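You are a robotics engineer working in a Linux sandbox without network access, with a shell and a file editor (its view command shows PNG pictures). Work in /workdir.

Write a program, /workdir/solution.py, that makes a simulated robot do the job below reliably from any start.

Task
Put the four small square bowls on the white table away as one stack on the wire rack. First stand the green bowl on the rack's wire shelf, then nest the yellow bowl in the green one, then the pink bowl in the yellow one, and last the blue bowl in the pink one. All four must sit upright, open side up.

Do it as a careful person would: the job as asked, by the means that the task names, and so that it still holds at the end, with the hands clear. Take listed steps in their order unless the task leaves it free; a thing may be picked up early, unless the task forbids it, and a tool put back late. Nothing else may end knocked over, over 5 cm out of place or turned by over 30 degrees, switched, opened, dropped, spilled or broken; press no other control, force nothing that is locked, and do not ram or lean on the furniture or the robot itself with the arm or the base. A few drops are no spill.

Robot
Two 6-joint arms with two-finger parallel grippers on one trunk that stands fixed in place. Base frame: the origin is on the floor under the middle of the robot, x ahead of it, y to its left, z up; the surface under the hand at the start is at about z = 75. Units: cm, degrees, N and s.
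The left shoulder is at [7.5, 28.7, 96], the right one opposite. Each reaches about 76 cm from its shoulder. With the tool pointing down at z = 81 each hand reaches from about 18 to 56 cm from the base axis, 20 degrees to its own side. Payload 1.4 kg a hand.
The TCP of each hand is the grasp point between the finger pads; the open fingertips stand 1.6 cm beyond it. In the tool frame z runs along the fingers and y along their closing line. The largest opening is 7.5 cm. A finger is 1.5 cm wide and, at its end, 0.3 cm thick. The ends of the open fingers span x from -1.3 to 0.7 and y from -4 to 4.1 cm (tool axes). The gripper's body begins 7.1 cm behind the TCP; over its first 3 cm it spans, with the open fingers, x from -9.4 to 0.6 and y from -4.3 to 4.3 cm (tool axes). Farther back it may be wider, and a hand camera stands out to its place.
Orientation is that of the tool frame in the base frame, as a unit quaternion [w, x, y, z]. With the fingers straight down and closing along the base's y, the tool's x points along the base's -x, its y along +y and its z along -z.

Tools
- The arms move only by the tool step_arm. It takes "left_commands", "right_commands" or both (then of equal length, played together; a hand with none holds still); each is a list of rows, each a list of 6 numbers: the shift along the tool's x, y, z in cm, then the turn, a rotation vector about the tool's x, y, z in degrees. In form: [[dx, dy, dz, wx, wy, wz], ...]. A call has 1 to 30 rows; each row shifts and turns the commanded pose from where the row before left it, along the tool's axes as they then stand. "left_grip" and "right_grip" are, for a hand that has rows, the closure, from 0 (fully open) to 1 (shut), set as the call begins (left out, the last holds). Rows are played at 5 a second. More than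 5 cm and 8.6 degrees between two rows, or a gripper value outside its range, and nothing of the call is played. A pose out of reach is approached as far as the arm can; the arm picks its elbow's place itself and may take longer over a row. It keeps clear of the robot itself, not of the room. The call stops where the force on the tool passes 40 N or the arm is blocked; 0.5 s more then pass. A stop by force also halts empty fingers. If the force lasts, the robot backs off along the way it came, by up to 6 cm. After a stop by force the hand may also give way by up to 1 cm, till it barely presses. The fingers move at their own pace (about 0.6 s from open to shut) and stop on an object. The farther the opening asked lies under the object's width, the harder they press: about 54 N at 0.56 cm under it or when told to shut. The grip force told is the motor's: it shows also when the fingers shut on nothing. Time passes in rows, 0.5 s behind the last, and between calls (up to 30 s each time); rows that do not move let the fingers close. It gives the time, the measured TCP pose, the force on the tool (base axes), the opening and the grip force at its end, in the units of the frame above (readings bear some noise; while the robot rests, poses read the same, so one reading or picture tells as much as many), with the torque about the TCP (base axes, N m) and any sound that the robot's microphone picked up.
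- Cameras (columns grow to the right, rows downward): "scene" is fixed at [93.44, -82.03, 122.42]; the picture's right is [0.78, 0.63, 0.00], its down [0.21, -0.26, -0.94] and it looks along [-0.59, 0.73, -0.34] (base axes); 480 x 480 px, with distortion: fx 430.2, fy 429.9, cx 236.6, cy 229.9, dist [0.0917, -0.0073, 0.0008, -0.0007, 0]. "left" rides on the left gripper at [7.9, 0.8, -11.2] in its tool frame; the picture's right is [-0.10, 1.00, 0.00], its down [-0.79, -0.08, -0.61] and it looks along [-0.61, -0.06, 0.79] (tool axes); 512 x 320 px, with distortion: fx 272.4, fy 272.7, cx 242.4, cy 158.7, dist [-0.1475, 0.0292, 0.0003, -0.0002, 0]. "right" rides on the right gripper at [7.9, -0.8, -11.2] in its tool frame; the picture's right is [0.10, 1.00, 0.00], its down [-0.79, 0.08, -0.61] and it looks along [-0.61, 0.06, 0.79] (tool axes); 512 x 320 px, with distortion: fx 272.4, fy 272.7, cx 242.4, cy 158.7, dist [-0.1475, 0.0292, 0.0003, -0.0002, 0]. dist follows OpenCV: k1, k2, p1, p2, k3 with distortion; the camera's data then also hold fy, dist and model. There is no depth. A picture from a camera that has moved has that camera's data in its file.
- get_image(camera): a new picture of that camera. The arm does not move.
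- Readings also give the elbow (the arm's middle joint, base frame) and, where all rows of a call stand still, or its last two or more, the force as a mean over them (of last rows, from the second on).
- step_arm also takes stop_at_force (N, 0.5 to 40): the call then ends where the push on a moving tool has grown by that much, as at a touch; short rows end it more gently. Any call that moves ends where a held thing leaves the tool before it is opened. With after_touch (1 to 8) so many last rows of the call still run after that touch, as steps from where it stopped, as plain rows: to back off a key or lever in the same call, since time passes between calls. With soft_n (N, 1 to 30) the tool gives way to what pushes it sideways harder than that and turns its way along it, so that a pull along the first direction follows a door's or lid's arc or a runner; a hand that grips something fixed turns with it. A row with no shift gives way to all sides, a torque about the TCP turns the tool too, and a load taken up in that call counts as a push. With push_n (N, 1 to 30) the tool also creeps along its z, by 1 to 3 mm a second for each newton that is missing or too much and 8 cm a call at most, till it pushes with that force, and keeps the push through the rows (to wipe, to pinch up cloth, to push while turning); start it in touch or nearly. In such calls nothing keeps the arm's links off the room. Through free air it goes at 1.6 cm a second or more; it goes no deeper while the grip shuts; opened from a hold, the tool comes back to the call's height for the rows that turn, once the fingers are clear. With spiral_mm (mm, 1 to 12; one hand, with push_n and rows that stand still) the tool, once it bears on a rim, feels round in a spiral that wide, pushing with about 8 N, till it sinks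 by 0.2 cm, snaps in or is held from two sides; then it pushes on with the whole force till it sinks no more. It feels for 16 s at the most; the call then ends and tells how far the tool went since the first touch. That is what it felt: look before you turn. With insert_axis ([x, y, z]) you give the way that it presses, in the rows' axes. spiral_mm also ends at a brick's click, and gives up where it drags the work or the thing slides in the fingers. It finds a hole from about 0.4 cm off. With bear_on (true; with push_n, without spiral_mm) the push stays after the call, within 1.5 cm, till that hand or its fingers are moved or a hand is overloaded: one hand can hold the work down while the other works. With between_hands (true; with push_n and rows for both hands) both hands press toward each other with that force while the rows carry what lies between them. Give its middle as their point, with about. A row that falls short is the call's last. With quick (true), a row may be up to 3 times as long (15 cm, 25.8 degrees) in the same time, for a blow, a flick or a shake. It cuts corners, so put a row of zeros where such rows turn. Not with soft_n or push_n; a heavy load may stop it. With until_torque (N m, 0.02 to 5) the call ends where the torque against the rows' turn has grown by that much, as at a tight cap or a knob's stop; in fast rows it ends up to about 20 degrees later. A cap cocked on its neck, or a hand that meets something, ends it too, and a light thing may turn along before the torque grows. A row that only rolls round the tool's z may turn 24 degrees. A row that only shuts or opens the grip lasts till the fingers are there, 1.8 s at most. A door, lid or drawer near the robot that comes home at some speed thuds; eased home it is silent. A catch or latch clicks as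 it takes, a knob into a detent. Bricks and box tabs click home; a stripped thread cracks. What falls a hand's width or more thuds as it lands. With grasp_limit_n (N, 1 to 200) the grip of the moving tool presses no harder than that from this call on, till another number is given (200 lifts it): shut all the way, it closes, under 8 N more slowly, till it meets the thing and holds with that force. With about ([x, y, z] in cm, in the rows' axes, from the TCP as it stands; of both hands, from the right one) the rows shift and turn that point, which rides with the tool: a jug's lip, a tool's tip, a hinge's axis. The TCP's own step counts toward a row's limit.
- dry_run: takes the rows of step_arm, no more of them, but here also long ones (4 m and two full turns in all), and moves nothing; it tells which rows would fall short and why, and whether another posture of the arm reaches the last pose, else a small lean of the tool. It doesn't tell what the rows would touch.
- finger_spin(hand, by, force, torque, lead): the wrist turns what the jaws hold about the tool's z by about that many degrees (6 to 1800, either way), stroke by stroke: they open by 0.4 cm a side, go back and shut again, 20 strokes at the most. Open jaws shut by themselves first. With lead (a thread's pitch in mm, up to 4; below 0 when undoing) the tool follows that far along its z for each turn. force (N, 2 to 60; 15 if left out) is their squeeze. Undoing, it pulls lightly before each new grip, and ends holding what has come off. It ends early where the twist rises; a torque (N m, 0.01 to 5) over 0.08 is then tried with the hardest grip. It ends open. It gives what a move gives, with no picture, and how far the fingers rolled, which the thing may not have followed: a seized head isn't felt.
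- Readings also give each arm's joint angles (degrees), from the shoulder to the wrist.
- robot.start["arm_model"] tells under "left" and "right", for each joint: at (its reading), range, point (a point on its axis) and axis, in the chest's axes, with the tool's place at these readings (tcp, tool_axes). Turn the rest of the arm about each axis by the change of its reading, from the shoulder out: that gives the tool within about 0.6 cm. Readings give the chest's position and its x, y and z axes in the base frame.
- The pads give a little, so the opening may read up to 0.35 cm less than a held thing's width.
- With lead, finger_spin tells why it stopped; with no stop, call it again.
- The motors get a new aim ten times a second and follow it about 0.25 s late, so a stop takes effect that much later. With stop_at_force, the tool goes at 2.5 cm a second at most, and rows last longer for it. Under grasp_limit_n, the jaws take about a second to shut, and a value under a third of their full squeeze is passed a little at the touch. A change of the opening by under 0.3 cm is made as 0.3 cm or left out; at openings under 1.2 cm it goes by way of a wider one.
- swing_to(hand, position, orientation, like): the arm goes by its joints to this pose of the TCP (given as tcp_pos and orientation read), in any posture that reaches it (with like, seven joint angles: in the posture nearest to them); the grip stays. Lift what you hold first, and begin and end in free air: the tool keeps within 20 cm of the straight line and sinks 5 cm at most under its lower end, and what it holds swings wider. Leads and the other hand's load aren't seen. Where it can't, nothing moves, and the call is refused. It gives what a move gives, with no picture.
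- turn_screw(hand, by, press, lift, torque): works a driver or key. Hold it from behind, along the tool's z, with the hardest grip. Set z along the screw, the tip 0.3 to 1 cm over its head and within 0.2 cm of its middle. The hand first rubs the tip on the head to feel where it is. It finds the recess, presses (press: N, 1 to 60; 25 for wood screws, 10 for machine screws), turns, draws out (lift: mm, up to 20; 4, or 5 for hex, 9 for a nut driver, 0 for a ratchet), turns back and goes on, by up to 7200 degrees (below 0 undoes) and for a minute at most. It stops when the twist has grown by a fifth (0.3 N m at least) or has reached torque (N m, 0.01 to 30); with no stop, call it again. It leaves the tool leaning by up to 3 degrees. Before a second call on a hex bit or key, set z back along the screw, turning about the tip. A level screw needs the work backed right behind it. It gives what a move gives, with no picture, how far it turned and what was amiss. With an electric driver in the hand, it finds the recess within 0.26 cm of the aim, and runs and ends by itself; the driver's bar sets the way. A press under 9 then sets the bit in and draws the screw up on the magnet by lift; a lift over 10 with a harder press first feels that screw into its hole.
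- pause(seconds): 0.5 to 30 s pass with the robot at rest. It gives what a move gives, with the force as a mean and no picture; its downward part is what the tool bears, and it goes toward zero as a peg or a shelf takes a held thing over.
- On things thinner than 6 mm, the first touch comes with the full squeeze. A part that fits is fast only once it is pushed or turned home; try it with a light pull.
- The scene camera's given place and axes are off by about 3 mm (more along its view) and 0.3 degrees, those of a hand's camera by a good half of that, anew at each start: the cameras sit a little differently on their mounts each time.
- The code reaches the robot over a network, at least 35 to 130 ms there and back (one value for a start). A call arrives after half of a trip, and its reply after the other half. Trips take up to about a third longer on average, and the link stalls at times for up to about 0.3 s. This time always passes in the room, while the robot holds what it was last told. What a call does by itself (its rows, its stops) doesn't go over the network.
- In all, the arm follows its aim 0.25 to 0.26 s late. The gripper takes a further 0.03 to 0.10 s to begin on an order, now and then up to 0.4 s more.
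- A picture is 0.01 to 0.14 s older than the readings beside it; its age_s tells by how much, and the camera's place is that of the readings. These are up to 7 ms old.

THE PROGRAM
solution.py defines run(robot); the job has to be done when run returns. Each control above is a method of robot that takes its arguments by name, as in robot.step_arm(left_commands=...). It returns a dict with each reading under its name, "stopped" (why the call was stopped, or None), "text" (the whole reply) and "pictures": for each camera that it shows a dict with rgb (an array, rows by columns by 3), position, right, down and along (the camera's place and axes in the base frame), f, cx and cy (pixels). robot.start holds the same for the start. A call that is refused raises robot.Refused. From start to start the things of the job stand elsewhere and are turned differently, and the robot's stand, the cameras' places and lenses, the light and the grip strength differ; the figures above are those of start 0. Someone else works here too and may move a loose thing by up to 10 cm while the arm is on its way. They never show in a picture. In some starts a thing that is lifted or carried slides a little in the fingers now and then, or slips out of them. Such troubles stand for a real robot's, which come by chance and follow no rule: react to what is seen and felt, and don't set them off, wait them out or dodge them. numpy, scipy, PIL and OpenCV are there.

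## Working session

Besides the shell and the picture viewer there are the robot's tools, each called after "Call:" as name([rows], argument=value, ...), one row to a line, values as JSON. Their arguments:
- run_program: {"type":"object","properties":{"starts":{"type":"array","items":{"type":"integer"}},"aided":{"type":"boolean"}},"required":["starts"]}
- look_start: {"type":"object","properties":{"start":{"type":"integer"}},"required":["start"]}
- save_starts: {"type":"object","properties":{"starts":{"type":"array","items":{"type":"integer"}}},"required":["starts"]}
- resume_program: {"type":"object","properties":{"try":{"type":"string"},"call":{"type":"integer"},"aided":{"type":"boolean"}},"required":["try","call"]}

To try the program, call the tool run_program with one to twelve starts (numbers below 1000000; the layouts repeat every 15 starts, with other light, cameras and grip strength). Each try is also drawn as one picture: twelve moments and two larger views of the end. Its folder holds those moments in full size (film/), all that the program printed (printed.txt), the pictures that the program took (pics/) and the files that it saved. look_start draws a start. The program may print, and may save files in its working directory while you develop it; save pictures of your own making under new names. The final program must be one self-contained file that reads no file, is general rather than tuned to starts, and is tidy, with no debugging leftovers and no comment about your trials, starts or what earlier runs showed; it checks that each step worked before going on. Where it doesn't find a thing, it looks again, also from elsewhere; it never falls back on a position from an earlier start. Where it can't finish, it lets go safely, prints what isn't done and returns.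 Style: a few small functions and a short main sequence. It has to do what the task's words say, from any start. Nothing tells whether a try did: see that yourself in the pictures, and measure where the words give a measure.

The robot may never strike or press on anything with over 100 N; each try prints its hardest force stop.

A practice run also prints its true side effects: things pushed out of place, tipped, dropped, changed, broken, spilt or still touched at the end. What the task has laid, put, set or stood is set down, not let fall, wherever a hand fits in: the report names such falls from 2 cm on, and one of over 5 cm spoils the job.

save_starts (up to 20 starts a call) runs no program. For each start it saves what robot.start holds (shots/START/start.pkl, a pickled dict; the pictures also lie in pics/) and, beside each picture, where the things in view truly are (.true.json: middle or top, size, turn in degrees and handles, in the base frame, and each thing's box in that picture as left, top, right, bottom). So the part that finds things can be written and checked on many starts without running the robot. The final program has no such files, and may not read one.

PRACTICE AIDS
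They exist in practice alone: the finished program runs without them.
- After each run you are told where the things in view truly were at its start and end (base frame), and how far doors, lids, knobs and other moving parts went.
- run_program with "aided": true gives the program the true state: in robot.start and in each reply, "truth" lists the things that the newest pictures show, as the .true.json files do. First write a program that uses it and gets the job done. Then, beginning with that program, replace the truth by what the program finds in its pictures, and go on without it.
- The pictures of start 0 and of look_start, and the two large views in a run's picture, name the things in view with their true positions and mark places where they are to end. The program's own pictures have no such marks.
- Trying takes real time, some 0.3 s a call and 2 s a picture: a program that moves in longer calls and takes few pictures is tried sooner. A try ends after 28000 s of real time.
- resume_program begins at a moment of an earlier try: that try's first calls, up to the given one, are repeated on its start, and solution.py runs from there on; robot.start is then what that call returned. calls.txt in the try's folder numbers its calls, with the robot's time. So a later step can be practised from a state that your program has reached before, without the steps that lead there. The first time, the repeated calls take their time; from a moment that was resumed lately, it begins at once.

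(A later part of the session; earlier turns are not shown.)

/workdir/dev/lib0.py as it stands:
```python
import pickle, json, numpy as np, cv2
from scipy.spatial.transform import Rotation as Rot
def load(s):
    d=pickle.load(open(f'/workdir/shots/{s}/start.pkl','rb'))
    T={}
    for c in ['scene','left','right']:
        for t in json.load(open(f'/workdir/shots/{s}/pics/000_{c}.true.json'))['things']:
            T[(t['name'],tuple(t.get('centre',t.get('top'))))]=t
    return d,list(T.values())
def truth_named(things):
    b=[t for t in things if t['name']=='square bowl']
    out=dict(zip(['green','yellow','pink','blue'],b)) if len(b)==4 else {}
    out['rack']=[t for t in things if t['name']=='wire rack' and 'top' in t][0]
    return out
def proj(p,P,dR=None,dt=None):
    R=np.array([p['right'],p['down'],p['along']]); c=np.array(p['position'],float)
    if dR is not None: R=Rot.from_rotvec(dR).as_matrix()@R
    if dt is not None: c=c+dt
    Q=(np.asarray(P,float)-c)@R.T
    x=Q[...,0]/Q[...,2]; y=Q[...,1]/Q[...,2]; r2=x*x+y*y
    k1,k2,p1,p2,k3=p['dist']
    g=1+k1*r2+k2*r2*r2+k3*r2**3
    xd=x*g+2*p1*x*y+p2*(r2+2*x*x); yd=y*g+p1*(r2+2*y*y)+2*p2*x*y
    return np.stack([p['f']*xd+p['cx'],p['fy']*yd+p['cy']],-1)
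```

View /workdir/dev/m1.png

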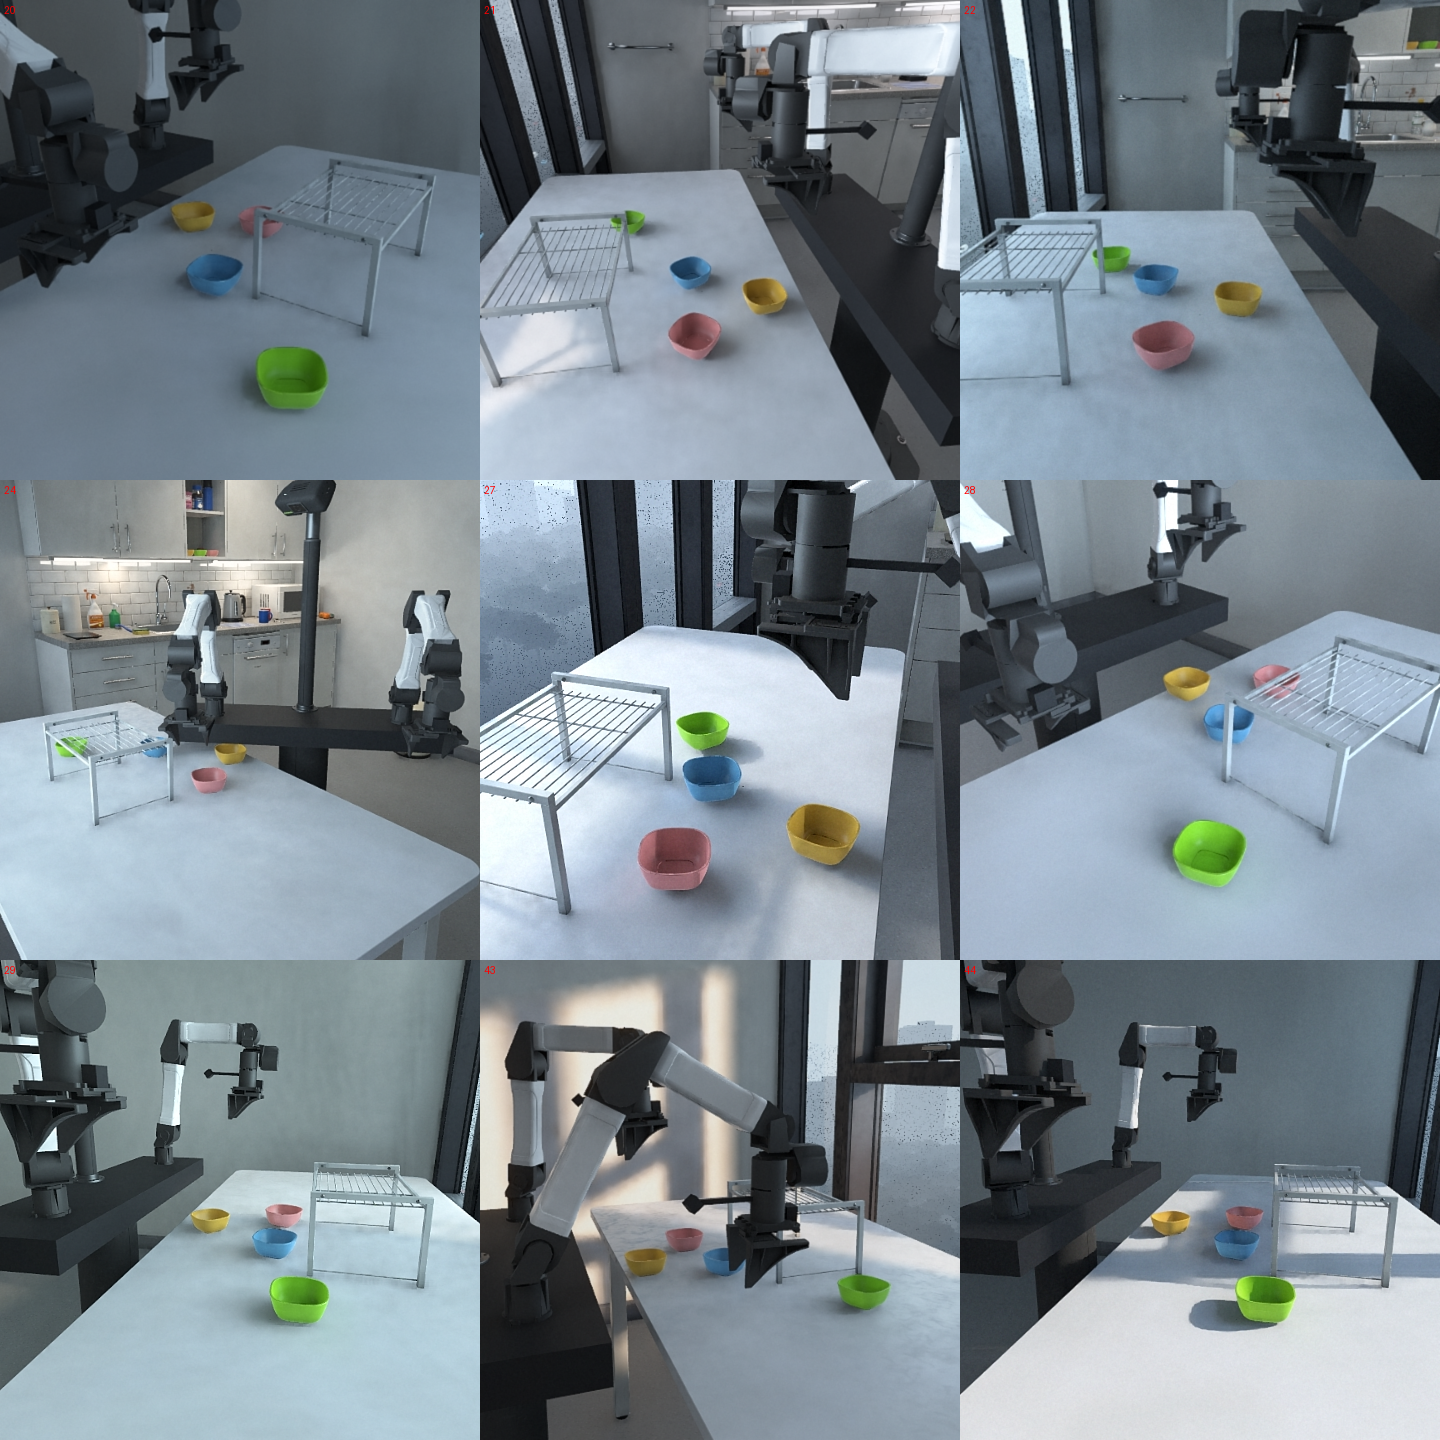

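```bash
cd /workdir; cat > dev/t3.py <<'E'
import sys,glob,os; sys.path.insert(0,'dev')
from lib0 import *
from PIL import Image, ImageDraw
# chromaticity scatter of all pixels in the truth boxes, after white balance by picture median of greyish pixels
W=Image.new('RGB',(1400,700),'white'); D=ImageDraw.Draw(W)
rng=np.random.default_rng(0)
for s in sorted(int(os.path.basename(p)) for p in glob.glob('shots/*')):
    d,T=load(s)
    for c in ['scene','left','right']:
        im=cv2.GaussianBlur(d['pictures'][c]['rgb'],(0,0),0.8).astype(float)+4
        L=np.log(im); a=L[...,0]-L[...,1]; b=L[...,2]-L[...,1]
        v=im.mean(-1); ok=(v>np.percentile(v,50))&(v<245)&(np.hypot(a,b)<.35)
        a0,b0=np.median(a[ok]),np.median(b[ok])
        for t in json.load(open(f'shots/{s}/pics/000_{c}.true.json'))['things']:
            if t['name']!='square bowl' or 'box' not in t: continue
            l,tp,r,bt=t['box']; l=max(l-15,0);tp=max(tp-15,0);r+=15;bt+=15
            A=a[tp:bt,l:r].ravel();B=b[tp:bt,l:r].ravel();C=(im[tp:bt,l:r]-4).reshape(-1,3)
            if len(A)==0: continue
            for i in rng.integers(0,len(A),400):
                col=tuple(int(x) for x in C[i])
                D.point((350+A[i]*200,200-B[i]*200),fill=col)
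                D.point((1050+(A[i]-a0)*200,200-(B[i]-b0)*200),fill=col)
for x0 in (350,1050):
    for k in np.arange(-1.5,1.6,.5):
        D.line((x0+k*200,0,x0+k*200,8),fill='black'); D.text((x0+k*200,10),str(k),fill='black')
    for k in np.arange(-2.5,1.1,.5):
        D.text((x0-345,200-k*200),str(k),fill='black')
W.save('dev/z.png')
E
python3 dev/t3.py
```

```text
(no output)
```

View /workdir/dev/z.png

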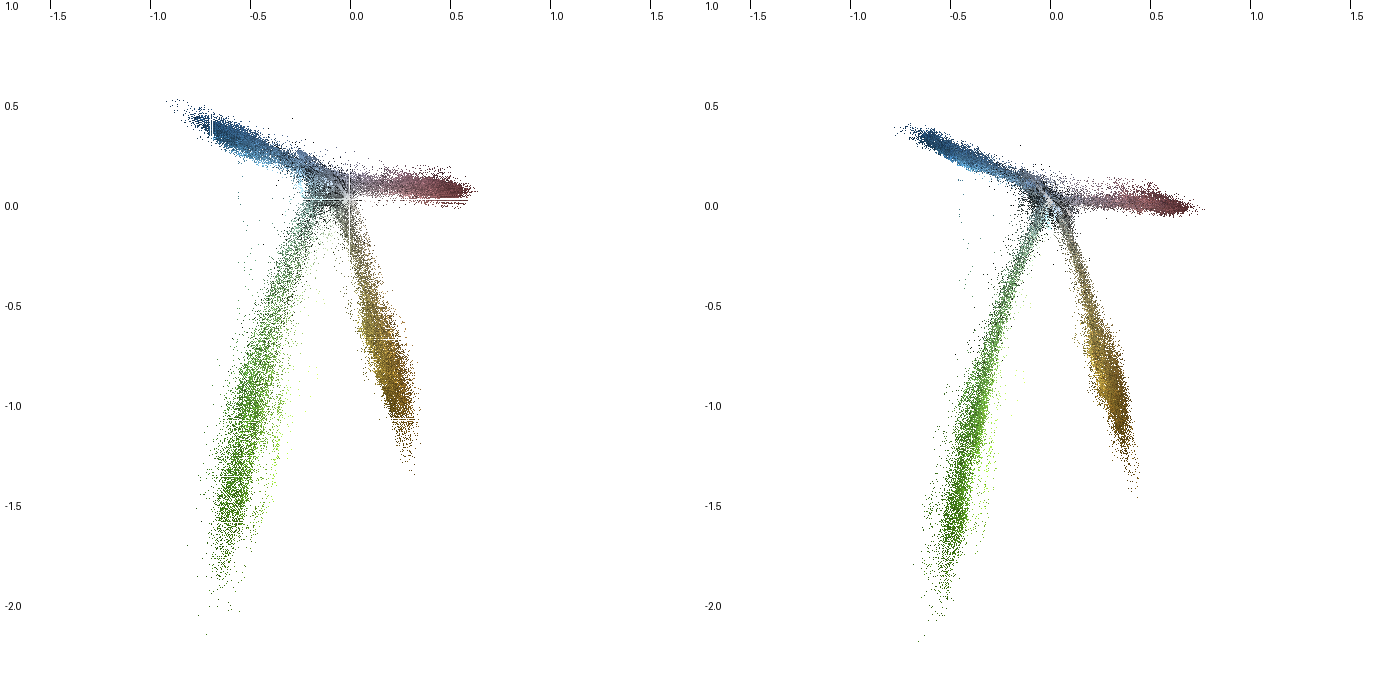

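```bash
cd /workdir; cat > dev/seg.py <<'E'
import numpy as np, cv2
from scipy import ndimage as ndi
HUES={'green':(-107,22,.42),'yellow':(-71,16,.35),'pink':(3,22,.20),'blue':(152,18,.27)}
def balance(rgb):
    im=cv2.GaussianBlur(rgb.astype(np.float32),(0,0),0.7)+4
    a=np.log(im[...,0]/im[...,1]); b=np.log(im[...,2]/im[...,1]); v=im.mean(-1)
    ok=(v>np.percentile(v,50))&(v<245)&(np.hypot(a+.1,b-.08)<.25)
    a0,b0=(np.median(a[ok]),np.median(b[ok])) if ok.sum()>500 else (-.1,.08)
    return im/np.exp([a0,0,b0]).astype(np.float32),a-a0,b-b0,v
def masks(rgb):
    im,a,b,v=balance(rgb)
    ang=np.degrees(np.arctan2(b,a)); sat=np.hypot(a,b); out={}
    for c,(h,w,s) in HUES.items():
        m=(np.abs((ang-h+180)%360-180)<w)&(sat>s)&(sat*v>9)
        out[c]=cv2.morphologyEx(m.astype(np.uint8),cv2.MORPH_OPEN,np.ones((2,2),np.uint8),anchor=(0,0)) if False else ndi.binary_opening(m,np.ones((2,2)))
    return im,out
def outline(im,m):
    """subpixel points of the mask's edge, their outward normals, and the colour outside"""
    sm=cv2.GaussianBlur(m.astype(np.float32),(0,0),1.5)
    cs,_=cv2.findContours(m.astype(np.uint8),cv2.RETR_EXTERNAL,cv2.CHAIN_APPROX_NONE)
    p=np.vstack([c[:,0] for c in cs]).astype(float)
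    H,W=m.shape
    p=p[(p[:,0]>3)&(p[:,0]<W-4)&(p[:,1]>3)&(p[:,1]<H-4)]
    gy,gx=np.gradient(sm); i=(p[:,1].astype(int),p[:,0].astype(int))
    n=-np.stack([gx[i],gy[i]],1); n/=np.linalg.norm(n,axis=1,keepdims=True)+1e-9
    t=np.arange(-3,3.51,.5); q=(p[:,None]+t[:,None]*n[:,None]).astype(np.float32)
    prof=cv2.remap(im,q[...,0],q[...,1],cv2.INTER_LINEAR,borderMode=cv2.BORDER_REPLICATE)
    ch=prof-0.85*prof.mean(-1,keepdims=True)
    ci,co=ch[:,:3].mean(1),ch[:,-3:].mean(1); d=ci-co
    al=np.einsum('nkc,nc->nk',ch-co[:,None],d)/((d*d).sum(1)[:,None]+1e-6)
    s=t[2]+ (np.clip(al[:,2:-2],0,1).sum(1)-.5)*.5
    return p+s[:,None]*n,n,prof[:,-3:].mean(1),prof[:,:3].mean(1)
E
cat > dev/t4.py <<'E'
import sys,glob,os; sys.path.insert(0,'dev')
from lib0 import *; from seg import *
from scipy.optimize import least_squares
obs=[]
for s in sorted(int(os.path.basename(p)) for p in glob.glob('shots/*')):
    d,T=load(s); N=truth_named(T)
    for c in ['scene','left','right']:
        p=d['pictures'][c]; im,M=masks(p['rgb'])
        for col in M:
            lab,n=ndi.label(M[col])
            if not n: continue
            sz=np.bincount(lab.ravel())[1:]; m=ndi.binary_fill_holes(lab==1+sz.argmax())
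            if m.sum()<1500: continue
            cs,_=cv2.findContours(m.astype(np.uint8),cv2.RETR_EXTERNAL,cv2.CHAIN_APPROX_NONE)
            if cv2.contourArea(cs[0])<.975*cv2.contourArea(cv2.convexHull(cs[0])): continue
            ys,xs=np.nonzero(m)
            if xs.min()<5 or ys.min()<5 or xs.max()>m.shape[1]-6 or ys.max()>m.shape[0]-6: continue
            e,nr,co,ci=outline(im,m)
            if (co.mean(1)<.3*np.median(co.mean(1))).mean()>.02: continue
            obs.append((s,c,col,{k:v for k,v in p.items() if k!='rgb'},e[::2],N[col]))
print(len(obs),sum(o[1]=='scene' for o in obs))
pickle.dump(obs,open('dev/obs.pkl','wb'))
Z=np.array([4.4,4.2,3,2,1.3,.7,.35,0])
th=np.linspace(0,2*np.pi,96,endpoint=False)
U=np.stack([np.cos(np.linspace(0,2*np.pi,120,endpoint=False)),np.sin(np.linspace(0,2*np.pi,120,endpoint=False))],1)
def pts(w,n):
    out=[]
    for z,wi,ni in zip(Z,w,n):
        r=wi/(np.abs(np.cos(th))**ni+np.abs(np.sin(th))**ni)**(1/ni)
        out.append(np.stack([r*np.cos(th),r*np.sin(th),0*th+z],1))
    return np.vstack(out)
def res1(o,B,x):
    s,c,col,p,e,t=o
    P=Rot.from_euler('z',t['yaw'],degrees=True).apply(B)+[*t['centre'][:2],75]
    uv=proj(p,P,dR=x[:3],dt=x[3:6]); h=(uv@U.T).max(0)
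    k=(1/.005,1/.4) if c=='scene' else (1/.05,1/.5)
    return np.r_[(e@U.T-h).max(1)-x[6],x[:3]*k[0],x[3:6]*k[1],x[6]*3]
w=np.array([4.62,4.7,4.35,4.0,3.7,3.3,2.9,2.3]); n=np.full(8,3.3)
X=[np.zeros(7) for o in obs]
for it in range(6):
    B=pts(w,n)
    X=[least_squares(lambda x:res1(o,B,x),x0,x_scale=[.01]*3+[1]*4,loss='soft_l1',max_nfev=15).x for o,x0 in zip(obs,X)]
    # Schur step on shape
    v=np.r_[w,n[0],n[3],n[6]]
    def shape(v): return pts(v[:8],np.interp(Z,[.35,2,4.4],v[[10,9,8]]))
    Bs=[shape(v+np.eye(11)[i]*.01) for i in range(11)]; A=[];b=[]
    for o,x in zip(obs,X):
        r=res1(o,B,x); Js=np.stack([(res1(o,Bi,x)-r)/.01 for Bi in Bs],1)
        hs=np.array([1e-4]*3+[1e-2]*4); Jx=np.stack([(res1(o,B,x+np.eye(7)[i]*hs[i])-r)/hs[i] for i in range(7)],1)
        W=1/np.sqrt(1+(r/.7)**2); Js*=W[:,None]; Jx*=W[:,None]; r=r*W
        Q=np.linalg.qr(Jx)[0]; A.append(Js-Q@(Q.T@Js)); b.append(r-Q@(Q.T@r))
    A=np.vstack(A);b=np.hstack(b); v=v-np.linalg.solve(A.T@A+20*np.eye(11),A.T@b)
    w=v[:8]; n=np.interp(Z,[.35,2,4.4],v[[10,9,8]]); print(np.round(v,2),b.std())
for c in ['scene','left','right']:
    x=np.array([x for o,x in zip(obs,X) if o[1]==c]); print(c,np.round(np.degrees(x[:,:3]).mean(0),2),np.round(np.degrees(x[:,:3]).std(0),2),x[:,3:].mean(0).round(2),x[:,3:].std(0).round(2))
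E
time python3 dev/t4.py
```

```text
129 48
[4.61 4.67 4.36 4.02 3.72 3.27 2.83 2.25 2.76 3.18 3.81] 0.3433424323975333
[4.6  4.66 4.35 4.04 3.72 3.25 2.8  2.23 2.77 3.07 4.07] 0.23387505694877264
[4.6  4.65 4.35 4.05 3.71 3.23 2.77 2.19 2.78 3.   4.22] 0.22944863531169468
[4.6  4.64 4.35 4.05 3.7  3.21 2.75 2.18 2.78 2.97 4.32] 0.22807405980592235
[4.6  4.64 4.35 4.05 3.7  3.2  2.74 2.16 2.78 2.95 4.37] 0.2274580330132205
[4.6  4.64 4.34 4.05 3.69 3.19 2.73 2.15 2.78 2.94 4.4 ] 0.22712977802844456
scene [-0.04 -0.03  0.01] [0.1  0.15 0.06] [-0.    0.01  0.05 -0.15] [0.2  0.09 0.12 0.15]
left [ 0.19 -0.49 -1.48] [1.63 1.57 1.75] [ 0.    0.06  0.33 -0.1 ] [0.14 0.18 0.84 0.21]
right [-0.09 -0.56 -2.04] [1.32 1.38 2.04] [-0.06 -0.04  0.04 -0.12] [0.17 0.21 0.16 0.41]
real	0m17.806s
user	0m17.361s
sys	0m0.303s
```

```bash
cd /workdir; cat > dev/kin.py <<'E'
import numpy as np
from scipy.spatial.transform import Rotation as Rot
def pose(R,p):
    T=np.eye(4); T[:3,:3]=R; T[:3,3]=p; return T
def rv(v): return Rot.from_rotvec(v,degrees=True).as_matrix()
def tool(yaw,pitch,p,lean=0,roll=0):
    R=rv([0,0,yaw])@rv([0,-pitch,0])@rv([lean,0,0])@np.diag([-1.,1,-1])@rv([0,0,roll])
    return pose(R,p)
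def read(r,h):
    q=r[h+'_orientation']; return pose(Rot.from_quat([*q[1:],q[0]]).as_matrix(),r[h+'_tcp_pos'])
def diff(A,B):
    D=np.linalg.inv(A)@B; return np.r_[D[:3,3],Rot.from_matrix(D[:3,:3]).as_rotvec(degrees=True)]
def line(A,B,step=3.,turn=6.):
    d=diff(A,B); n=max(1,int(np.ceil(max(np.linalg.norm(d[:3])/step,np.linalg.norm(d[3:])/turn))))
    return [A@pose(rv(d[3:]*k/n),d[:3]*k/n) for k in range(1,n+1)]
def rows(A,path):
    out=[]
    for T in path: out.append(diff(A,T).tolist()); A=T
    return out
E
cat > dev/exp1.py <<'E'
import pickle, time
def run(robot):
    log=[]; cmd={h:read(robot.start,h) for h in ('left','right')}
    def note(tag,h,r):
        T=read(r,h); print(tag,h,'t',r['t'],'err',np.round(T[:3,3]-cmd[h][:3,3],2),np.round(diff(cmd[h],T)[3:],1),'F',r[h+'_force'],r['stopped'],list(r.get('pictures',{})),r[h+'_joint angles'])
    def go(h,T,tag,pic=True):
        R=rows(cmd[h],line(cmd[h],T))
        for i in range(0,len(R),30): r=robot.step_arm(**{h+'_commands':R[i:i+30]})
        cmd[h]=T; note(tag,h,r)
        if pic:
            r2=robot.pause(seconds=0.5); note(' pause',h,r2)
            p=robot.get_image(camera=h)
            log.append(dict(tag=tag,h=h,cmd=T,r={k:v for k,v in r2.items() if k!='pictures'},pic=p['pictures'][h],truth=p.get('truth')))
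        return r
    r=robot.step_arm(left_commands=[[0]*6]); print(r['text']); print(r.keys())
    for i in range(3): note('zero','left',robot.step_arm(left_commands=[[0]*6]))
    p=robot.get_image(camera='left'); print(p.keys(),p['text'],p.get('truth'))
    print(robot.dry_run(left_commands=[[-60,0,0,0,0,0]]))
    for h,s in (('left',1),('right',-1)):
        home=cmd[h].copy()
        P=[(0,0,(35,0,103),0,0),(0,0,(45,0,100),0,0),(-30*s,0,(45,-5,100),0,0),(-30*s,0,(45,-5,100),0,40),(-30*s,0,(45,-5,100),0,80),(-30*s,0,(45,-5,100),0,40),(-30*s,0,(45,-5,100),0,-40),(-30*s,0,(45,-5,100),0,-80),
           (-30*s,20,(40,-2,97),0,0),(-30*s,20,(40,-2,97),15,0),(-30*s,20,(40,-2,97),-15,0),(-30*s,35,(32,2*s,92),0,0),(-30*s,10,(48,-5,97),0,60),(-30*s,-15,(40,0,97),0,0),(-30*s,0,(35,0,90),0,0)]
        for i,(yaw,pitch,p,lean,roll) in enumerate(P): go(h,tool(yaw,pitch,p,lean,roll),f'p{i}')
        for k in range(3): note('zero',h,robot.step_arm(**{h+'_commands':[[0]*6]}))
        go(h,tool(0,0,(30,30*s,103)),'home',False)
    pickle.dump((robot.start,log),open('log.pkl','wb'))
E
cat dev/kin.py dev/exp1.py > solution.py
```

```text
(no output)
```

Call:
run_program(starts=[29], aided=true)

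```text
start 29: the program ran to its end; ended at 106 s after 104 calls; force stops 0; side effects: none; picture: runs/003_start29/film.png
truly, at the start (base frame, cm): square bowl middle [56.8, -40.0, 77.2], turned -178.0 degrees; wire rack top [68.1, -9.1, 89.9], turned -90.0 degrees; square bowl middle [32.0, -4.0, 77.2], turned 47.0 degrees; green bowl top [56.8, -40.0, 75.4], turned -178.0 degrees; square bowl middle [50.5, 4.5, 77.2], turned -112.0 degrees; yellow bowl top [32.0, -4.0, 75.4], turned 47.0 degrees; square bowl middle [50.3, -16.4, 77.2], turned 76.0 degrees; pink bowl top [50.5, 4.5, 75.4], turned -112.0 degrees
truly, at the end (base frame, cm): square bowl middle [56.8, -40.0, 77.2], turned -178.0 degrees; wire rack top [68.1, -9.1, 89.9], turned -90.0 degrees; square bowl middle [32.0, -4.0, 77.2], turned 47.0 degrees; green bowl top [56.8, -40.0, 75.4], turned -178.0 degrees; square bowl middle [50.5, 4.5, 77.2], turned -112.0 degrees; yellow bowl top [32.0, -4.0, 75.4], turned 47.0 degrees; square bowl middle [50.3, -16.4, 77.2], turned 76.0 degrees; pink bowl top [50.5, 4.5, 75.4], turned -112.0 degrees
rr [ -6.56 -15.28   0.06] [-0.1 -0.1  0.5] F [3.5, 1.1, 1.3] None [] [24.0, 15.0, 0.0, 82.8, 82.1, 89.9, -85.5]
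p8 right t 83.0 err [ -6.51 -15.25   0.18] [-0.1 -0.1  0.1] F [3.7, 0.4, 0.9] None [] [24.5, -2.2, 0.0, 108.5, 53.7, 88.0, -5.0]
 pause right t 84.1 err [ -6.5  -15.21   0.17] [-0.2 -0.1  0.1] F [2.7, 1.6, 1.6] None [] [24.6, -2.1, 0.0, 108.5, 53.6, 88.0, -5.0]
p9 right t 85.3 err [ -6.73 -15.31   0.09] [ 0.4 -0.8 -0.1] F [-3.9, -1.1, -3.5] None [] [16.5, -0.3, 0.0, 107.7, 55.7, 71.1, -13.3]
 pause right t 86.3 err [ -6.74 -15.29   0.1 ] [ 0.4 -0.8 -0.1] F [-1.3, -0.1, -0.8] None [] [16.5, -0.4, 0.0, 107.7, 55.7, 71.1, -13.3]
p10 right t 88.0 err [ -6.55 -15.14   0.37] [-0.4 -0.7  0.1] F [2.3, 1.9, 2.5] None [] [33.3, -2.3, 0.0, 109.3, 53.0, 105.9, 3.1]
 pause right t 89.0 err [ -6.55 -15.14   0.37] [-0.4 -0.7  0.1] F [1.7, 1.1, 1.8] None [] [33.3, -2.3, 0.0, 109.3, 53.0, 105.8, 3.1]
p11 right t 90.4 err [ -6.41 -15.19   0.43] [ 0.6 -0.3  0. ] F [4.1, -0.2, 2.6] None [] [34.8, -31.4, 0.0, 144.2, 32.1, 93.4, 3.9]
 pause right t 91.4 err [ -6.43 -15.18   0.42] [ 0.5 -0.3 -0.1] F [1.5, -0.9, 1.4] None [] [34.8, -31.4, 0.0, 144.2, 32.1, 93.4, 3.9]
p12 right t 94.2 err [ -6.8  -15.21   0.56] [-0.3 -1.  -0.5] F [-7.5, -1.1, -3.4] None [] [9.7, 18.0, 0.0, 84.7, 67.0, 86.9, 39.6]
 pause right t 95.3 err [ -6.79 -15.22   0.57] [-0.4 -1.1 -0.5] F [-5.3, -0.8, -1.8] None [] [9.7, 17.9, 0.0, 84.6, 67.0, 86.9, 39.6]
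p13 right t 97.7 err [ -4.87 -16.29   0.37] [-3.4 -6.6 14.2] F [-0.4, -0.6, -0.3] None [] [23.3, 28.9, 0.0, 71.7, 87.7, 88.3, 7.7]
 pause right t 98.7 err [ -4.87 -16.3    0.37] [-3.4 -6.6 14.2] F [-2.1, -1.5, -0.5] None [] [23.3, 28.9, 0.0, 71.7, 87.7, 88.3, 7.7]
p14 right t 99.9 err [ -3.87 -14.9   -0.41] [ 0.3 -5.7 13.9] F [5.4, 3.5, 0.3] None [] [29.6, 11.5, 0.0, 110.6, 52.2, 91.0, 13.4]
 pause right t 101.0 err [ -3.95 -14.87  -0.44] [ 0.3 -5.7 13.6] F [3.9, 2.0, 0.5] None [] [29.7, 11.4, 0.0, 110.8, 52.2, 91.0, 13.4]
zero right t 101.8 err [ -3.95 -14.87  -0.45] [ 0.3 -5.7 13.6] F [3.2, 1.0, 0.0] None [] [29.7, 11.4, 0.0, 110.8, 52.2, 91.0, 13.4]
zero right t 102.5 err [ -3.95 -14.87  -0.45] [ 0.3 -5.7 13.6] F [3.0, 2.1, 0.8] None [] [29.7, 11.4, 0.0, 110.8, 52.2, 91.0, 13.4]
zero right t 103.3 err [ -3.96 -14.87  -0.45] [ 0.3 -5.7 13.6] F [2.6, 1.3, -0.7] None [] [29.7, 11.4, 0.0, 110.8, 52.2, 91.0, 13.4]
home right t 106.2 err [-12.29 -13.33  -2.67] [-2.2 -5.5 13.8] F [-0.9, 3.8, -3.7] None [] [-45.9, -14.9, 0.0, 111.5, 80.5, 84.9, -32.0]
```

```bash
cd /workdir; ls runs/003_start29 runs/003_start29/pics | head -30; cut -c1-420 runs/003_start29/printed.txt | head -75
```

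```text
runs/003_start29:
calls.txt
film
film.png
log.pkl
pics
printed.txt
solution.py

runs/003_start29/pics:
000_left.json
000_left.png
000_right.json
000_right.png
000_scene.json
000_scene.png
005_left.json
005_left.png
010_left.json
010_left.png
013_left.json
013_left.png
016_left.json
016_left.png
020_left.json
020_left.png
023_left.json
023_left.png
027_left.json
027_left.png
t: 0.8
left_tcp_pos: [30.71, 29.96, 103.17]
left_orientation: [0.004, 0.004, 1.0, 0.003]
left_force: [-0.8, -0.3, 0.2]
left_mean force: [0.06, 0.03, 0.33]
left_ft_torque: [-0.02, 0.03, -0.01]
left_gripper_width: 7.51
left_finger_force: 0.1
left_joint angles: [0.3, 4.8, 0.0, 87.7, 87.1, 90.3, -0.2]
left_elbow: [10.2, 30.02, 122.3]
right_tcp_pos: [21.53, -51.14, 103.04]
right_orientation: [-0.002, 0.0, 1.0, -0.005]
right_force: [0.6, -0.9, -1.3]
right_mean force: [-0.07, 0.01, -0.07]
right_ft_torque: [0.04, -0.02, -0.04]
right_gripper_width: 7.51
right_finger_force: 0.0
right_joint angles: [-46.4, 4.7, 0.0, 88.2, 86.8, 90.6, -46.4]
right_elbow: [8.91, -33.0, 122.29]
left joints allow a turn about the tool's z of: [120.0, -120.0]
chest position: [-0.0, 0.02, 95.98]
chest axes: [[1.0, 0.0, 0.0], [0.0, 1.0, 0.0], [0.0, 0.0, 1.0]]
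dict_keys(['stopped', 'text', 't', 'left_tcp_pos', 'left_orientation', 'left_force', 'left_mean force', 'left_ft_torque', 'left_gripper_width', 'left_finger_force', 'left_joint angles', 'left_elbow', 'right_tcp_pos', 'right_orientation', 'right_force', 'right_mean force', 'right_ft_torque', 'right_gripper_width', 'right_finger_force', 'right_joint angles', 'right_elbow', "left joints allow a turn about the tool's z o
zero left t 1.5 err [0.   0.   0.01] [-0.  0. -0.] F [-0.3, -0.4, 0.2] None [] [0.3, 4.8, 0.0, 87.7, 87.1, 90.3, -0.2]
zero left t 2.2 err [0.   0.   0.01] [-0.  0. -0.] F [0.0, -0.2, -1.0] None [] [0.3, 4.8, 0.0, 87.7, 87.1, 90.3, -0.2]
zero left t 3.0 err [0.   0.   0.01] [-0.  0. -0.] F [0.7, 0.8, 0.1] None [] [0.3, 4.8, 0.0, 87.7, 87.1, 90.3, -0.2]
dict_keys(['stopped', 'text', 'taken', 'truth', 'pictures']) taken [{'name': 'square bowl', 'centre': [56.8, -40.0, 77.2], 'size': [9.4, 9.4, 4.4], 'yaw': -178.0, 'tilt': 0, 'foot_top_z': [75.0, 79.4]}, {'name': 'wire rack', 'top': [68.1, -9.1, 89.9], 'size': [29.0, 18.8], 'yaw': -90.0}, {'name': 'square bowl', 'centre': [32.0, -4.0, 77.2], 'size': [9.4, 9.4, 4.4], 'yaw': 47.0, 'tilt': 0, 'foot_top_z': [75.0, 79.4]},
{'stopped': None, 'text': 'left hand would fall short: row 1 (row 1: joint 4 at its end (1 is at the shoulder); short by 57.0 cm and 0.0 degrees; no clear posture reaches the last pose from here)', 'left hand would fall short': 'row 1 (row 1: joint 4 at its end (1 is at the shoulder); short by 57.0 cm and 0.0 degrees; no clear posture reaches the last pose from here)', 'truth': [{'name': 'square bowl', 'centre': [56.
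p0 left t 4.6 err [-2.55 18.03 -0.14] [ 0.5 -1.3  0.7] F [-1.5, 1.7, -1.7] None [] [21.3, 12.9, 0.0, 78.8, 87.0, 90.0, 20.6]
 pause left t 5.7 err [-2.56 18.03 -0.14] [ 0.5 -1.3  0.7] F [-2.1, 0.8, -1.3] None [] [21.3, 12.9, 0.0, 78.8, 87.0, 90.0, 20.6]
p1 left t 6.9 err [-6.59 17.73  1.18] [ 0.7 -2.3  0. ] F [-4.4, 0.9, -2.9] None [] [18.5, 25.0, 0.0, 66.3, 86.3, 90.0, 18.4]
 pause left t 7.9 err [-6.58 17.73  1.18] [ 0.7 -2.3  0. ] F [-4.1, 1.0, -3.8] None [] [18.5, 25.0, 0.0, 66.3, 86.3, 90.1, 18.4]
p2 left t 9.1 err [-6.52 20.55  0.88] [  0.   -3.  -15.4] F [-1.5, 0.2, -1.5] None [] [23.0, 27.2, 0.0, 63.7, 86.2, 90.0, 8.3]
 pause left t 10.2 err [-6.52 20.55  0.87] [  0.   -3.  -15.4] F [-2.6, 1.7, -2.5] None [] [23.0, 27.2, 0.0, 63.7, 86.2, 90.0, 8.3]
p3 left t 12.2 err [-6.61 20.57  0.51] [ -1.3  -1.1 -15.1] F [5.0, -2.5, 2.5] None [] [27.5, 26.8, 0.0, 65.3, 86.2, 90.4, -27.4]
 pause left t 13.2 err [-6.62 20.57  0.51] [ -1.3  -1.1 -15.2] F [4.6, -2.2, 1.5] None [] [27.5, 26.8, 0.0, 65.3, 86.3, 90.4, -27.4]
p4 left t 15.2 err [-6.91 20.89  0.59] [ -0.6   0.  -15.4] F [4.7, -2.7, 1.0] None [] [30.3, 21.3, 0.0, 73.3, 84.9, 90.2, -64.4]
 pause left t 16.2 err [-6.92 20.89  0.58] [ -0.6   0.  -15.4] F [4.1, -1.5, 2.1] None [] [30.3, 21.3, 0.0, 73.3, 84.9, 90.2, -64.4]
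p5 left t 18.2 err [-6.94 20.57  0.92] [ -1.4  -1.6 -14.3] F [1.3, -1.9, 0.5] None [] [27.7, 25.7, 0.0, 66.0, 86.2, 90.2, -28.0]
 pause left t 19.3 err [-6.94 20.57  0.91] [ -1.4  -1.6 -14.2] F [-1.8, -0.7, -0.6] None [] [27.7, 25.7, 0.0, 66.0, 86.3, 90.3, -28.0]
p6 left t 22.7 err [-6.99 20.67  0.58] [  0.5  -0.6 -14.2] F [5.6, -2.2, 2.5] None [] [19.2, 24.6, 0.0, 68.6, 86.0, 90.0, 43.4]
 pause left t 23.7 err [-7.   20.69  0.57] [  0.5  -0.6 -14.2] F [4.0, -1.5, 1.0] None [] [19.2, 24.6, 0.0, 68.6, 86.0, 90.0, 43.4]
p7 left t 25.8 err [-7.09 20.69  0.51] [  0.7  -0.3 -13.9] F [3.7, -1.4, 0.6] None [] [17.0, 17.8, 0.0, 78.1, 83.3, 90.0, 80.9]
 pause left t 26.9 err [-7.09 20.69  0.5 ] [  0.7  -0.2 -13.9] F [4.2, -0.7, 1.5] None [] [17.0, 17.8, 0.0, 78.2, 83.3, 90.0, 80.9]
p8 left t 30.3 err [-7.56 19.62  0.65] [ -5.3  -0.9 -14.1] F [3.6, -1.5, 2.3] None [] [25.8, -5.2, 0.0, 110.3, 54.4, 93.9, 10.1]
 pause left t 31.3 err [-7.57 19.62  0.64] [ -5.3  -0.9 -14.1] F [2.9, -0.9, 1.5] None [] [25.8, -5.2, 0.0, 110.3, 54.4, 93.9, 10.2]
p9 left t 32.5 err [-7.63 19.45  0.61] [ -4.6   2.1 -13.6] F [-2.4, 3.6, -2.1] None [] [34.3, -1.5, 0.0, 107.7, 58.2, 110.5, 18.9]
 pause left t 33.5 err [-7.63 19.45  0.62] [ -4.5   2.1 -13.6] F [-1.6, 2.6, -1.9] None [] [34.3, -1.5, 0.0, 107.7, 58.2, 110.5, 18.9]
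p10 left t 35.4 err [-7.61 19.29  0.76] [ -5.2  -4.6 -12.9] F [0.4, -2.1, 1.1] None [] [17.4, -6.0, 0.0, 112.2, 52.2, 75.8, 2.0]
 pause left t 36.4 err [-7.6  19.3   0.76] [ -5.2  -4.6 -12.9] F [1.7, -1.9, 1.2] None [] [17.4, -6.0, 0.0, 112.2, 52.2, 75.8, 2.0]
p11 left t 37.8 err [-7.37 17.04  1.17] [ -6.9   0.6 -12.3] F [2.7, -1.3, 1.9] None [] [34.2, -35.2, 0.0, 143.5, 38.4, 99.0, 16.0]
 pause left t 38.8 err [-7.37 17.04  1.17] [ -6.9   0.6 -12.3] F [1.4, -0.2, 1.7] None [] [34.2, -35.2, 0.0, 143.5, 38.4, 99.0, 15.9]
p12 left t 41.8 err [-6.25 21.19  1.03] [ -0.5   0.4 -14.1] F [-7.2, 3.2, -3.4] None [] [26.2, 21.2, 0.0, 78.9, 69.6, 90.0, -49.6]
 pause left t 42.9 err [-6.24 21.2   1.03] [ -0.6   0.4 -14.2] F [-3.5, 2.1, -1.6] None [] [26.2, 21.3, 0.0, 78.9, 69.6, 90.0, -49.6]
p13 left t 45.1 err [-3.62 17.98  1.03] [-0.5 -9.5  5.8] F [0.0, -0.8, -0.1] None [] [23.6, 27.2, 0.0, 71.8, 86.4, 90.7, -12.1]
 pause left t 46.1 err [-3.62 17.98  1.03] [-0.5 -9.5  5.8] F [-0.1, -0.9, 1.1] None [] [23.6, 27.2, 0.0, 71.8, 86.4, 90.7, -12.1]
p14 left t 47.3 err [-3.23 18.12  0.4 ] [ 1.  -7.2  4.9] F [6.6, -1.8, 0.2] None [] [25.1, 7.9, 0.0, 112.8, 52.4, 88.0, -9.6]
 pause left t 48.4 err [-3.3  18.12  0.41] [ 1.2 -7.2  4.9] F [3.5, -1.4, 0.6] None [] [25.1, 7.8, 0.0, 112.9, 52.4, 88.0, -9.6]
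zero left t 49.2 err [-3.3  18.12  0.41] [ 1.2 -7.2  4.9] F [4.2, -0.1, 0.9] None [] [25.1, 7.8, 0.0, 112.9, 52.4, 88.0, -9.6]
zero left t 49.9 err [-3.3  18.12  0.4 ] [ 1.2 -7.2  4.9] F [3.8, -1.3, 0.8] None [] [25.1, 7.8, 0.0, 112.9, 52.4, 88.0, -9.6]
zero left t 50.7 err [-3.31 18.12  0.4 ] [ 1.2 -7.2  4.9] F [3.2, -1.3, 0.5] None [] [25.1, 7.8, 0.0, 112.9, 52.4, 88.0, -9.6]
home left t 53.6 err [-2.31 19.44 -2.75] [ 4.2 -5.7  5. ] F [-2.7, -3.7, -4.2] None [] [-39.8, 9.9, 0.0, 87.9, 80.8, 83.0, -44.8]
p0 right t 56.8 err [ -4.07 -15.05  -0.24] [-0.7 -0.1  0. ] F [-4.3, -3.3, -3.3] None [] [26.8, 13.2, 0.0, 78.9, 87.5, 89.5, 26.8]
 pause right t 57.8 err [ -4.07 -15.04  -0.24] [-0.7 -0.2  0. ] F [-3.1, -2.4, -3.3] None [] [26.8, 13.2, 0.0, 78.9, 87.4, 89.5, 26.8]
p1 right t 59.2 err [ -6.9  -14.94   0.51] [-0.8 -0.7  0.1] F [-6.3, -1.4, -2.9] None [] [22.2, 28.0, 0.0, 63.7, 87.3, 89.6, 22.3]
 pause right t 60.3 err [ -6.9  -14.94   0.52] [-0.8 -0.7  0.1] F [-4.6, -1.3, -2.9] None [] [22.2, 28.0, 0.0, 63.7, 87.3, 89.6, 22.3]
p2 right t 61.9 err [ -6.52 -15.     0.13] [-0.4  0.  -0. ] F [3.3, 2.2, 2.0] None [] [18.4, 25.7, 0.0, 68.1, 86.2, 89.7, -11.6]
 pause right t 62.9 err [ -6.51 -15.01   0.13] [-0.2 -0.1 -0. ] F [3.5, 2.0, 1.9] None [] [18.4, 25.7, 0.0, 68.1, 86.2, 89.8, -11.6]
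p3 right t 64.9 err [ -6.57 -14.98   0.11] [-0.1  0.2 -0.5] F [4.4, 1.6, 1.9] None [] [14.1, 25.0, 0.0, 69.3, 86.0, 89.8, 23.6]
 pause right t 66.0 err [ -6.58 -15.01   0.1 ] [-0.1  0.2 -0.5] F [4.3, 1.9, 1.5] None [] [14.1, 25.0, 0.0, 69.3, 86.0, 89.8, 23.6]
p4 right t 68.0 err [ -6.51 -15.06   0.09] [-0.1  0.2 -0.5] F [1.8, 0.5, 0.2] None [] [10.5, 19.8, 0.0, 76.5, 83.7, 89.8, 60.1]
 pause right t 69.0 err [ -6.5  -15.06   0.1 ] [-0.1  0.2 -0.5] F [2.9, 0.7, 0.9] None [] [10.5, 19.8, 0.0, 76.5, 83.6, 89.8, 60.0]
p5 right t 71.0 err [ -6.72 -15.33   0.49] [-0.4 -0.7  0.7] F [-5.3, -0.7, -2.5] None [] [13.6, 23.3, 0.0, 70.5, 85.3, 89.9, 24.3]
 pause right t 72.1 err [ -6.71 -15.33   0.5 ] [-0.4 -0.8  0.7] F [-5.5, -1.5, -3.2] None [] [13.6, 23.3, 0.0, 70.5, 85.3, 89.9, 24.3]
p6 right t 75.5 err [ -6.45 -15.23   0.05] [-0.  -0.2  0.8] F [2.5, 0.0, 0.5] None [] [22.1, 21.8, 0.0, 73.7, 84.3, 89.9, -47.2]
```

```bash
cd /workdir; cat >> dev/kin.py <<'E'

class Chain:
    """Forward and closed-form inverse kinematics of one arm, from the start's arm model."""
    USED=[0,1,3,4,5,6]
    def __init__(self,start,hand):
        m=start['arm_model'][hand]; C=np.array(start['chest axes'],float).T; c=np.array(start['chest position'],float)
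        self.at=np.array(m['at'])[self.USED]; self.lo,self.hi=np.array(m['range'])[self.USED].T
        self.axis=np.array(m['axis'])[self.USED]@C.T; self.axis/=np.linalg.norm(self.axis,axis=1,keepdims=True)
        self.point=np.array(m['point'])[self.USED]@C.T+c
        self.T0=pose(Rot.from_matrix(C@np.array(m['tool_axes']).T).as_matrix(),C@m['tcp']+c)
    def links(self,q):
        G=np.eye(4); out=[]
        for a,p,d in zip(self.axis,self.point,np.asarray(q)-self.at):
            R=rv(a*d); G=G@pose(R,p-R@p); out.append(G)
        return out
    def fk(self,q): return self.links(q)[-1]@self.T0
E
cat > dev/t5.py <<'E'
import sys; sys.path.insert(0,'dev')
from lib0 import *; from seg import *; from kin import *
from scipy.optimize import least_squares
np.set_printoptions(linewidth=200,suppress=True,precision=2)
Z=np.array([4.4,4.2,3,2,1.3,.7,.35,0]); Wd=[4.6,4.64,4.34,4.05,3.69,3.19,2.73,2.15]; Nn=np.interp(Z,[.35,2,4.4],[4.4,2.94,2.78])
th=np.linspace(0,2*np.pi,96,endpoint=False)
U=np.stack([np.cos(np.linspace(0,2*np.pi,120,endpoint=False)),np.sin(np.linspace(0,2*np.pi,120,endpoint=False))],1)
B=np.vstack([np.stack([(r:=wi/(np.abs(np.cos(th))**ni+np.abs(np.sin(th))**ni)**(1/ni))*np.cos(th),r*np.sin(th),0*th+z],1) for z,wi,ni in zip(Z,Wd,Nn)])
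def truecam(p,N):
    im,M=masks(p['rgb']); E=[]
    for col in M:
        lab,n=ndi.label(M[col])
        if not n or col not in N: continue
        sz=np.bincount(lab.ravel())[1:]; m=ndi.binary_fill_holes(lab==1+sz.argmax())
        if m.sum()<500: continue
        e,nr,co,ci=outline(im,m); ok=co.mean(1)>.55*np.percentile(im.mean(-1),70)
        if ok.sum()<60: continue
        t=N[col]; E.append((e[ok][::2],Rot.from_euler('z',t['yaw'],degrees=True).apply(B)+[*t['centre'][:2],75]))
    if len(E)<2: return None
    def res(x): return np.r_[np.hstack([(e@U.T-(proj(p,P,x[:3],x[3:])@U.T).max(0)).max(1)+.1 for e,P in E]),x[3:]*.3]
    x=least_squares(res,np.zeros(6),x_scale=[.01]*3+[1]*3,loss='soft_l1',f_scale=3).x
    s=least_squares(res,x,x_scale=[.01]*3+[1]*3,loss='cauchy',f_scale=.5)
    R0=np.array([p['right'],p['down'],p['along']]); R=Rot.from_rotvec(s.x[:3]).as_matrix()@R0
    cov=np.linalg.inv(s.jac.T@s.jac)*.5**2*4
    return pose(R.T,p['position']+s.x[3:]),pose(R0.T,p['position']),len(E),np.median(np.abs(s.fun)),cov
if __name__=='__main__':
    st,log=pickle.load(open(sys.argv[1],'rb')); N=truth_named(st['truth'])
    for L in log:
        h=L['h']; r=L['r']; ch=Chain(st,h); q=np.array(r[h+'_joint angles'])[ch.USED]; T=read(r,h)
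        o=truecam(L['pic'],N)
        if o is None: continue
        Ct,Cr,n,e,cov=o; Tt=Ct@np.linalg.inv(Cr)@T
        print(L['tag'],h[0],n,round(e,2),'q',q,'fk',diff(T,ch.fk(q))[:3],'dp',Tt[:3,3]-T[:3,3],'drot(tool)',diff(T,Tt)[3:],'sd',np.sqrt(np.diag(cov)[3:]).max().round(2))
E
python3 dev/t5.py runs/003_start29/log.pkl
```

```text
p0 l 2 0.13 q [21.3 12.9 78.8 87.  90.  20.6] fk [-0.01  0.01 -0.  ] dp [0.03 0.55 0.32] drot(tool) [-0.17  2.75 -1.34] sd 0.46
p1 l 3 0.12 q [18.5 25.  66.3 86.3 90.1 18.4] fk [0.01 0.01 0.02] dp [-0.12  0.2   0.41] drot(tool) [-0.39  2.43 -1.09] sd 0.18
p2 l 4 0.12 q [23.  27.2 63.7 86.2 90.   8.3] fk [ 0.02 -0.01  0.02] dp [0.   0.52 0.41] drot(tool) [ 0.03  2.65 -1.34] sd 0.14
p3 l 3 0.13 q [ 27.5  26.8  65.3  86.3  90.4 -27.4] fk [ 0.01 -0.01 -0.02] dp [-0.1   0.64  0.33] drot(tool) [ 1.71  2.33 -1.38] sd 0.27
p4 l 2 0.16 q [ 30.3  21.3  73.3  84.9  90.2 -64.4] fk [ 0.03 -0.    0.02] dp [ 0.14  1.07 -0.05] drot(tool) [ 3.32  0.24 -0.9 ] sd 0.61
p5 l 3 0.13 q [ 27.7  25.7  66.   86.3  90.3 -28. ] fk [0.04 0.02 0.01] dp [-0.13  0.51  0.35] drot(tool) [ 1.79  2.26 -1.04] sd 0.28
p8 l 4 0.15 q [ 25.8  -5.2 110.3  54.4  93.9  10.2] fk [-0.01  0.01  0.  ] dp [-0.28  0.6  -0.07] drot(tool) [-0.34  3.   -0.97] sd 0.11
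p9 l 3 0.12 q [ 34.3  -1.5 107.7  58.2 110.5  18.9] fk [0.06 0.02 0.04] dp [-0.29  0.62  0.01] drot(tool) [-0.76  2.82 -0.05] sd 0.22
p10 l 4 0.11 q [ 17.4  -6.  112.2  52.2  75.8   2. ] fk [0.01 0.02 0.05] dp [-0.34  0.4   0.06] drot(tool) [ 0.12  2.78 -1.63] sd 0.11
p11 l 4 0.14 q [ 34.2 -35.2 143.5  38.4  99.   15.9] fk [-0.    0.02  0.01] dp [-0.21  0.76 -0.34] drot(tool) [-0.63  2.98 -0.44] sd 0.1
p12 l 2 0.12 q [ 26.2  21.3  78.9  69.6  90.  -49.6] fk [-0.05 -0.01  0.05] dp [-0.22  0.62  0.02] drot(tool) [ 2.97  1.59 -1.11] sd 0.48
p13 l 2 0.11 q [ 23.6  27.2  71.8  86.4  90.7 -12.1] fk [-0.01 -0.01 -0.02] dp [0.19 0.51 0.37] drot(tool) [ 1.44  2.22 -0.72] sd 0.48
p14 l 2 0.14 q [ 25.1   7.8 112.9  52.4  88.   -9.6] fk [0.02 0.02 0.01] dp [-0.02  0.68  0.4 ] drot(tool) [ 0.86  3.08 -1.24] sd 0.39
p0 r 2 0.18 q [26.8 13.2 78.9 87.4 89.5 26.8] fk [0.   0.03 0.02] dp [-0.36 -0.67 -0.24] drot(tool) [ 1.06 -0.59 -0.16] sd 0.59
p1 r 4 0.19 q [22.2 28.  63.7 87.3 89.6 22.3] fk [ 0.   -0.02  0.04] dp [-0.12 -0.13  0.03] drot(tool) [ 1.74  0.43 -0.53] sd 0.18
p2 r 3 0.17 q [ 18.4  25.7  68.1  86.2  89.8 -11.6] fk [ 0.01 -0.04  0.03] dp [-0.23 -0.32  0.13] drot(tool) [ 0.8   1.08 -0.66] sd 0.18
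p3 r 3 0.17 q [14.1 25.  69.3 86.  89.8 23.6] fk [0.02 0.04 0.05] dp [-0.17  0.    0.22] drot(tool) [ 2.    0.55 -0.44] sd 0.24
p4 r 3 0.2 q [10.5 19.8 76.5 83.6 89.8 60. ] fk [0.02 0.03 0.03] dp [ 0.14 -0.21  0.15] drot(tool) [ 2.12 -0.15 -0.77] sd 0.47
p5 r 3 0.19 q [13.6 23.3 70.5 85.3 89.9 24.3] fk [ 0.03  0.04 -0.  ] dp [-0.15 -0.14  0.26] drot(tool) [ 2.02  0.32 -0.05] sd 0.24
p6 r 3 0.23 q [ 22.2  21.8  73.8  84.3  89.9 -47.2] fk [-0.01  0.02  0.02] dp [-0.22 -0.4   0.2 ] drot(tool) [ 0.06  1.83 -0.12] sd 0.26
p7 r 3 0.17 q [ 24.   15.   82.8  82.1  89.9 -85.5] fk [ 0.03 -0.04 -0.  ] dp [-0.02 -0.52  0.12] drot(tool) [-1.56  1.24 -0.38] sd 0.15
p8 r 4 0.32 q [ 24.6  -2.1 108.5  53.6  88.   -5. ] fk [0.02 0.03 0.05] dp [-0.06 -0.52 -0.15] drot(tool) [ 0.92  1.65 -0.57] sd 0.14
p9 r 3 0.22 q [ 16.5  -0.4 107.7  55.7  71.1 -13.3] fk [-0.01 -0.   -0.03] dp [-0.24 -0.45  0.  ] drot(tool) [0.94 1.82 0.07] sd 0.16
p10 r 3 0.29 q [ 33.3  -2.3 109.3  53.  105.8   3.1] fk [-0.02  0.04 -0.01] dp [-0.19 -0.66 -0.18] drot(tool) [ 1.25  0.83 -0.82] sd 0.17
p11 r 4 0.33 q [ 34.8 -31.4 144.2  32.1  93.4   3.9] fk [ 0.04 -0.03  0.04] dp [ 0.16 -0.81 -0.45] drot(tool) [ 1.16  1.47 -1.03] sd 0.13
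p12 r 2 0.17 q [ 9.7 17.9 84.6 67.  86.9 39.6] fk [ 0.02 -0.   -0.02] dp [-0.41  0.09  0.18] drot(tool) [ 2.2  -0.26 -0.47] sd 0.44
p13 r 3 0.17 q [23.3 28.9 71.7 87.7 88.3  7.7] fk [0.02 0.03 0.01] dp [ 0.03 -0.4   0.08] drot(tool) [ 1.39  0.21 -0.19] sd 0.17
p14 r 3 0.18 q [ 29.7  11.4 110.8  52.2  91.   13.4] fk [0.03 0.   0.03] dp [ 0.05 -0.61 -0.06] drot(tool) [ 1.57  0.94 -0.64] sd 0.12
```

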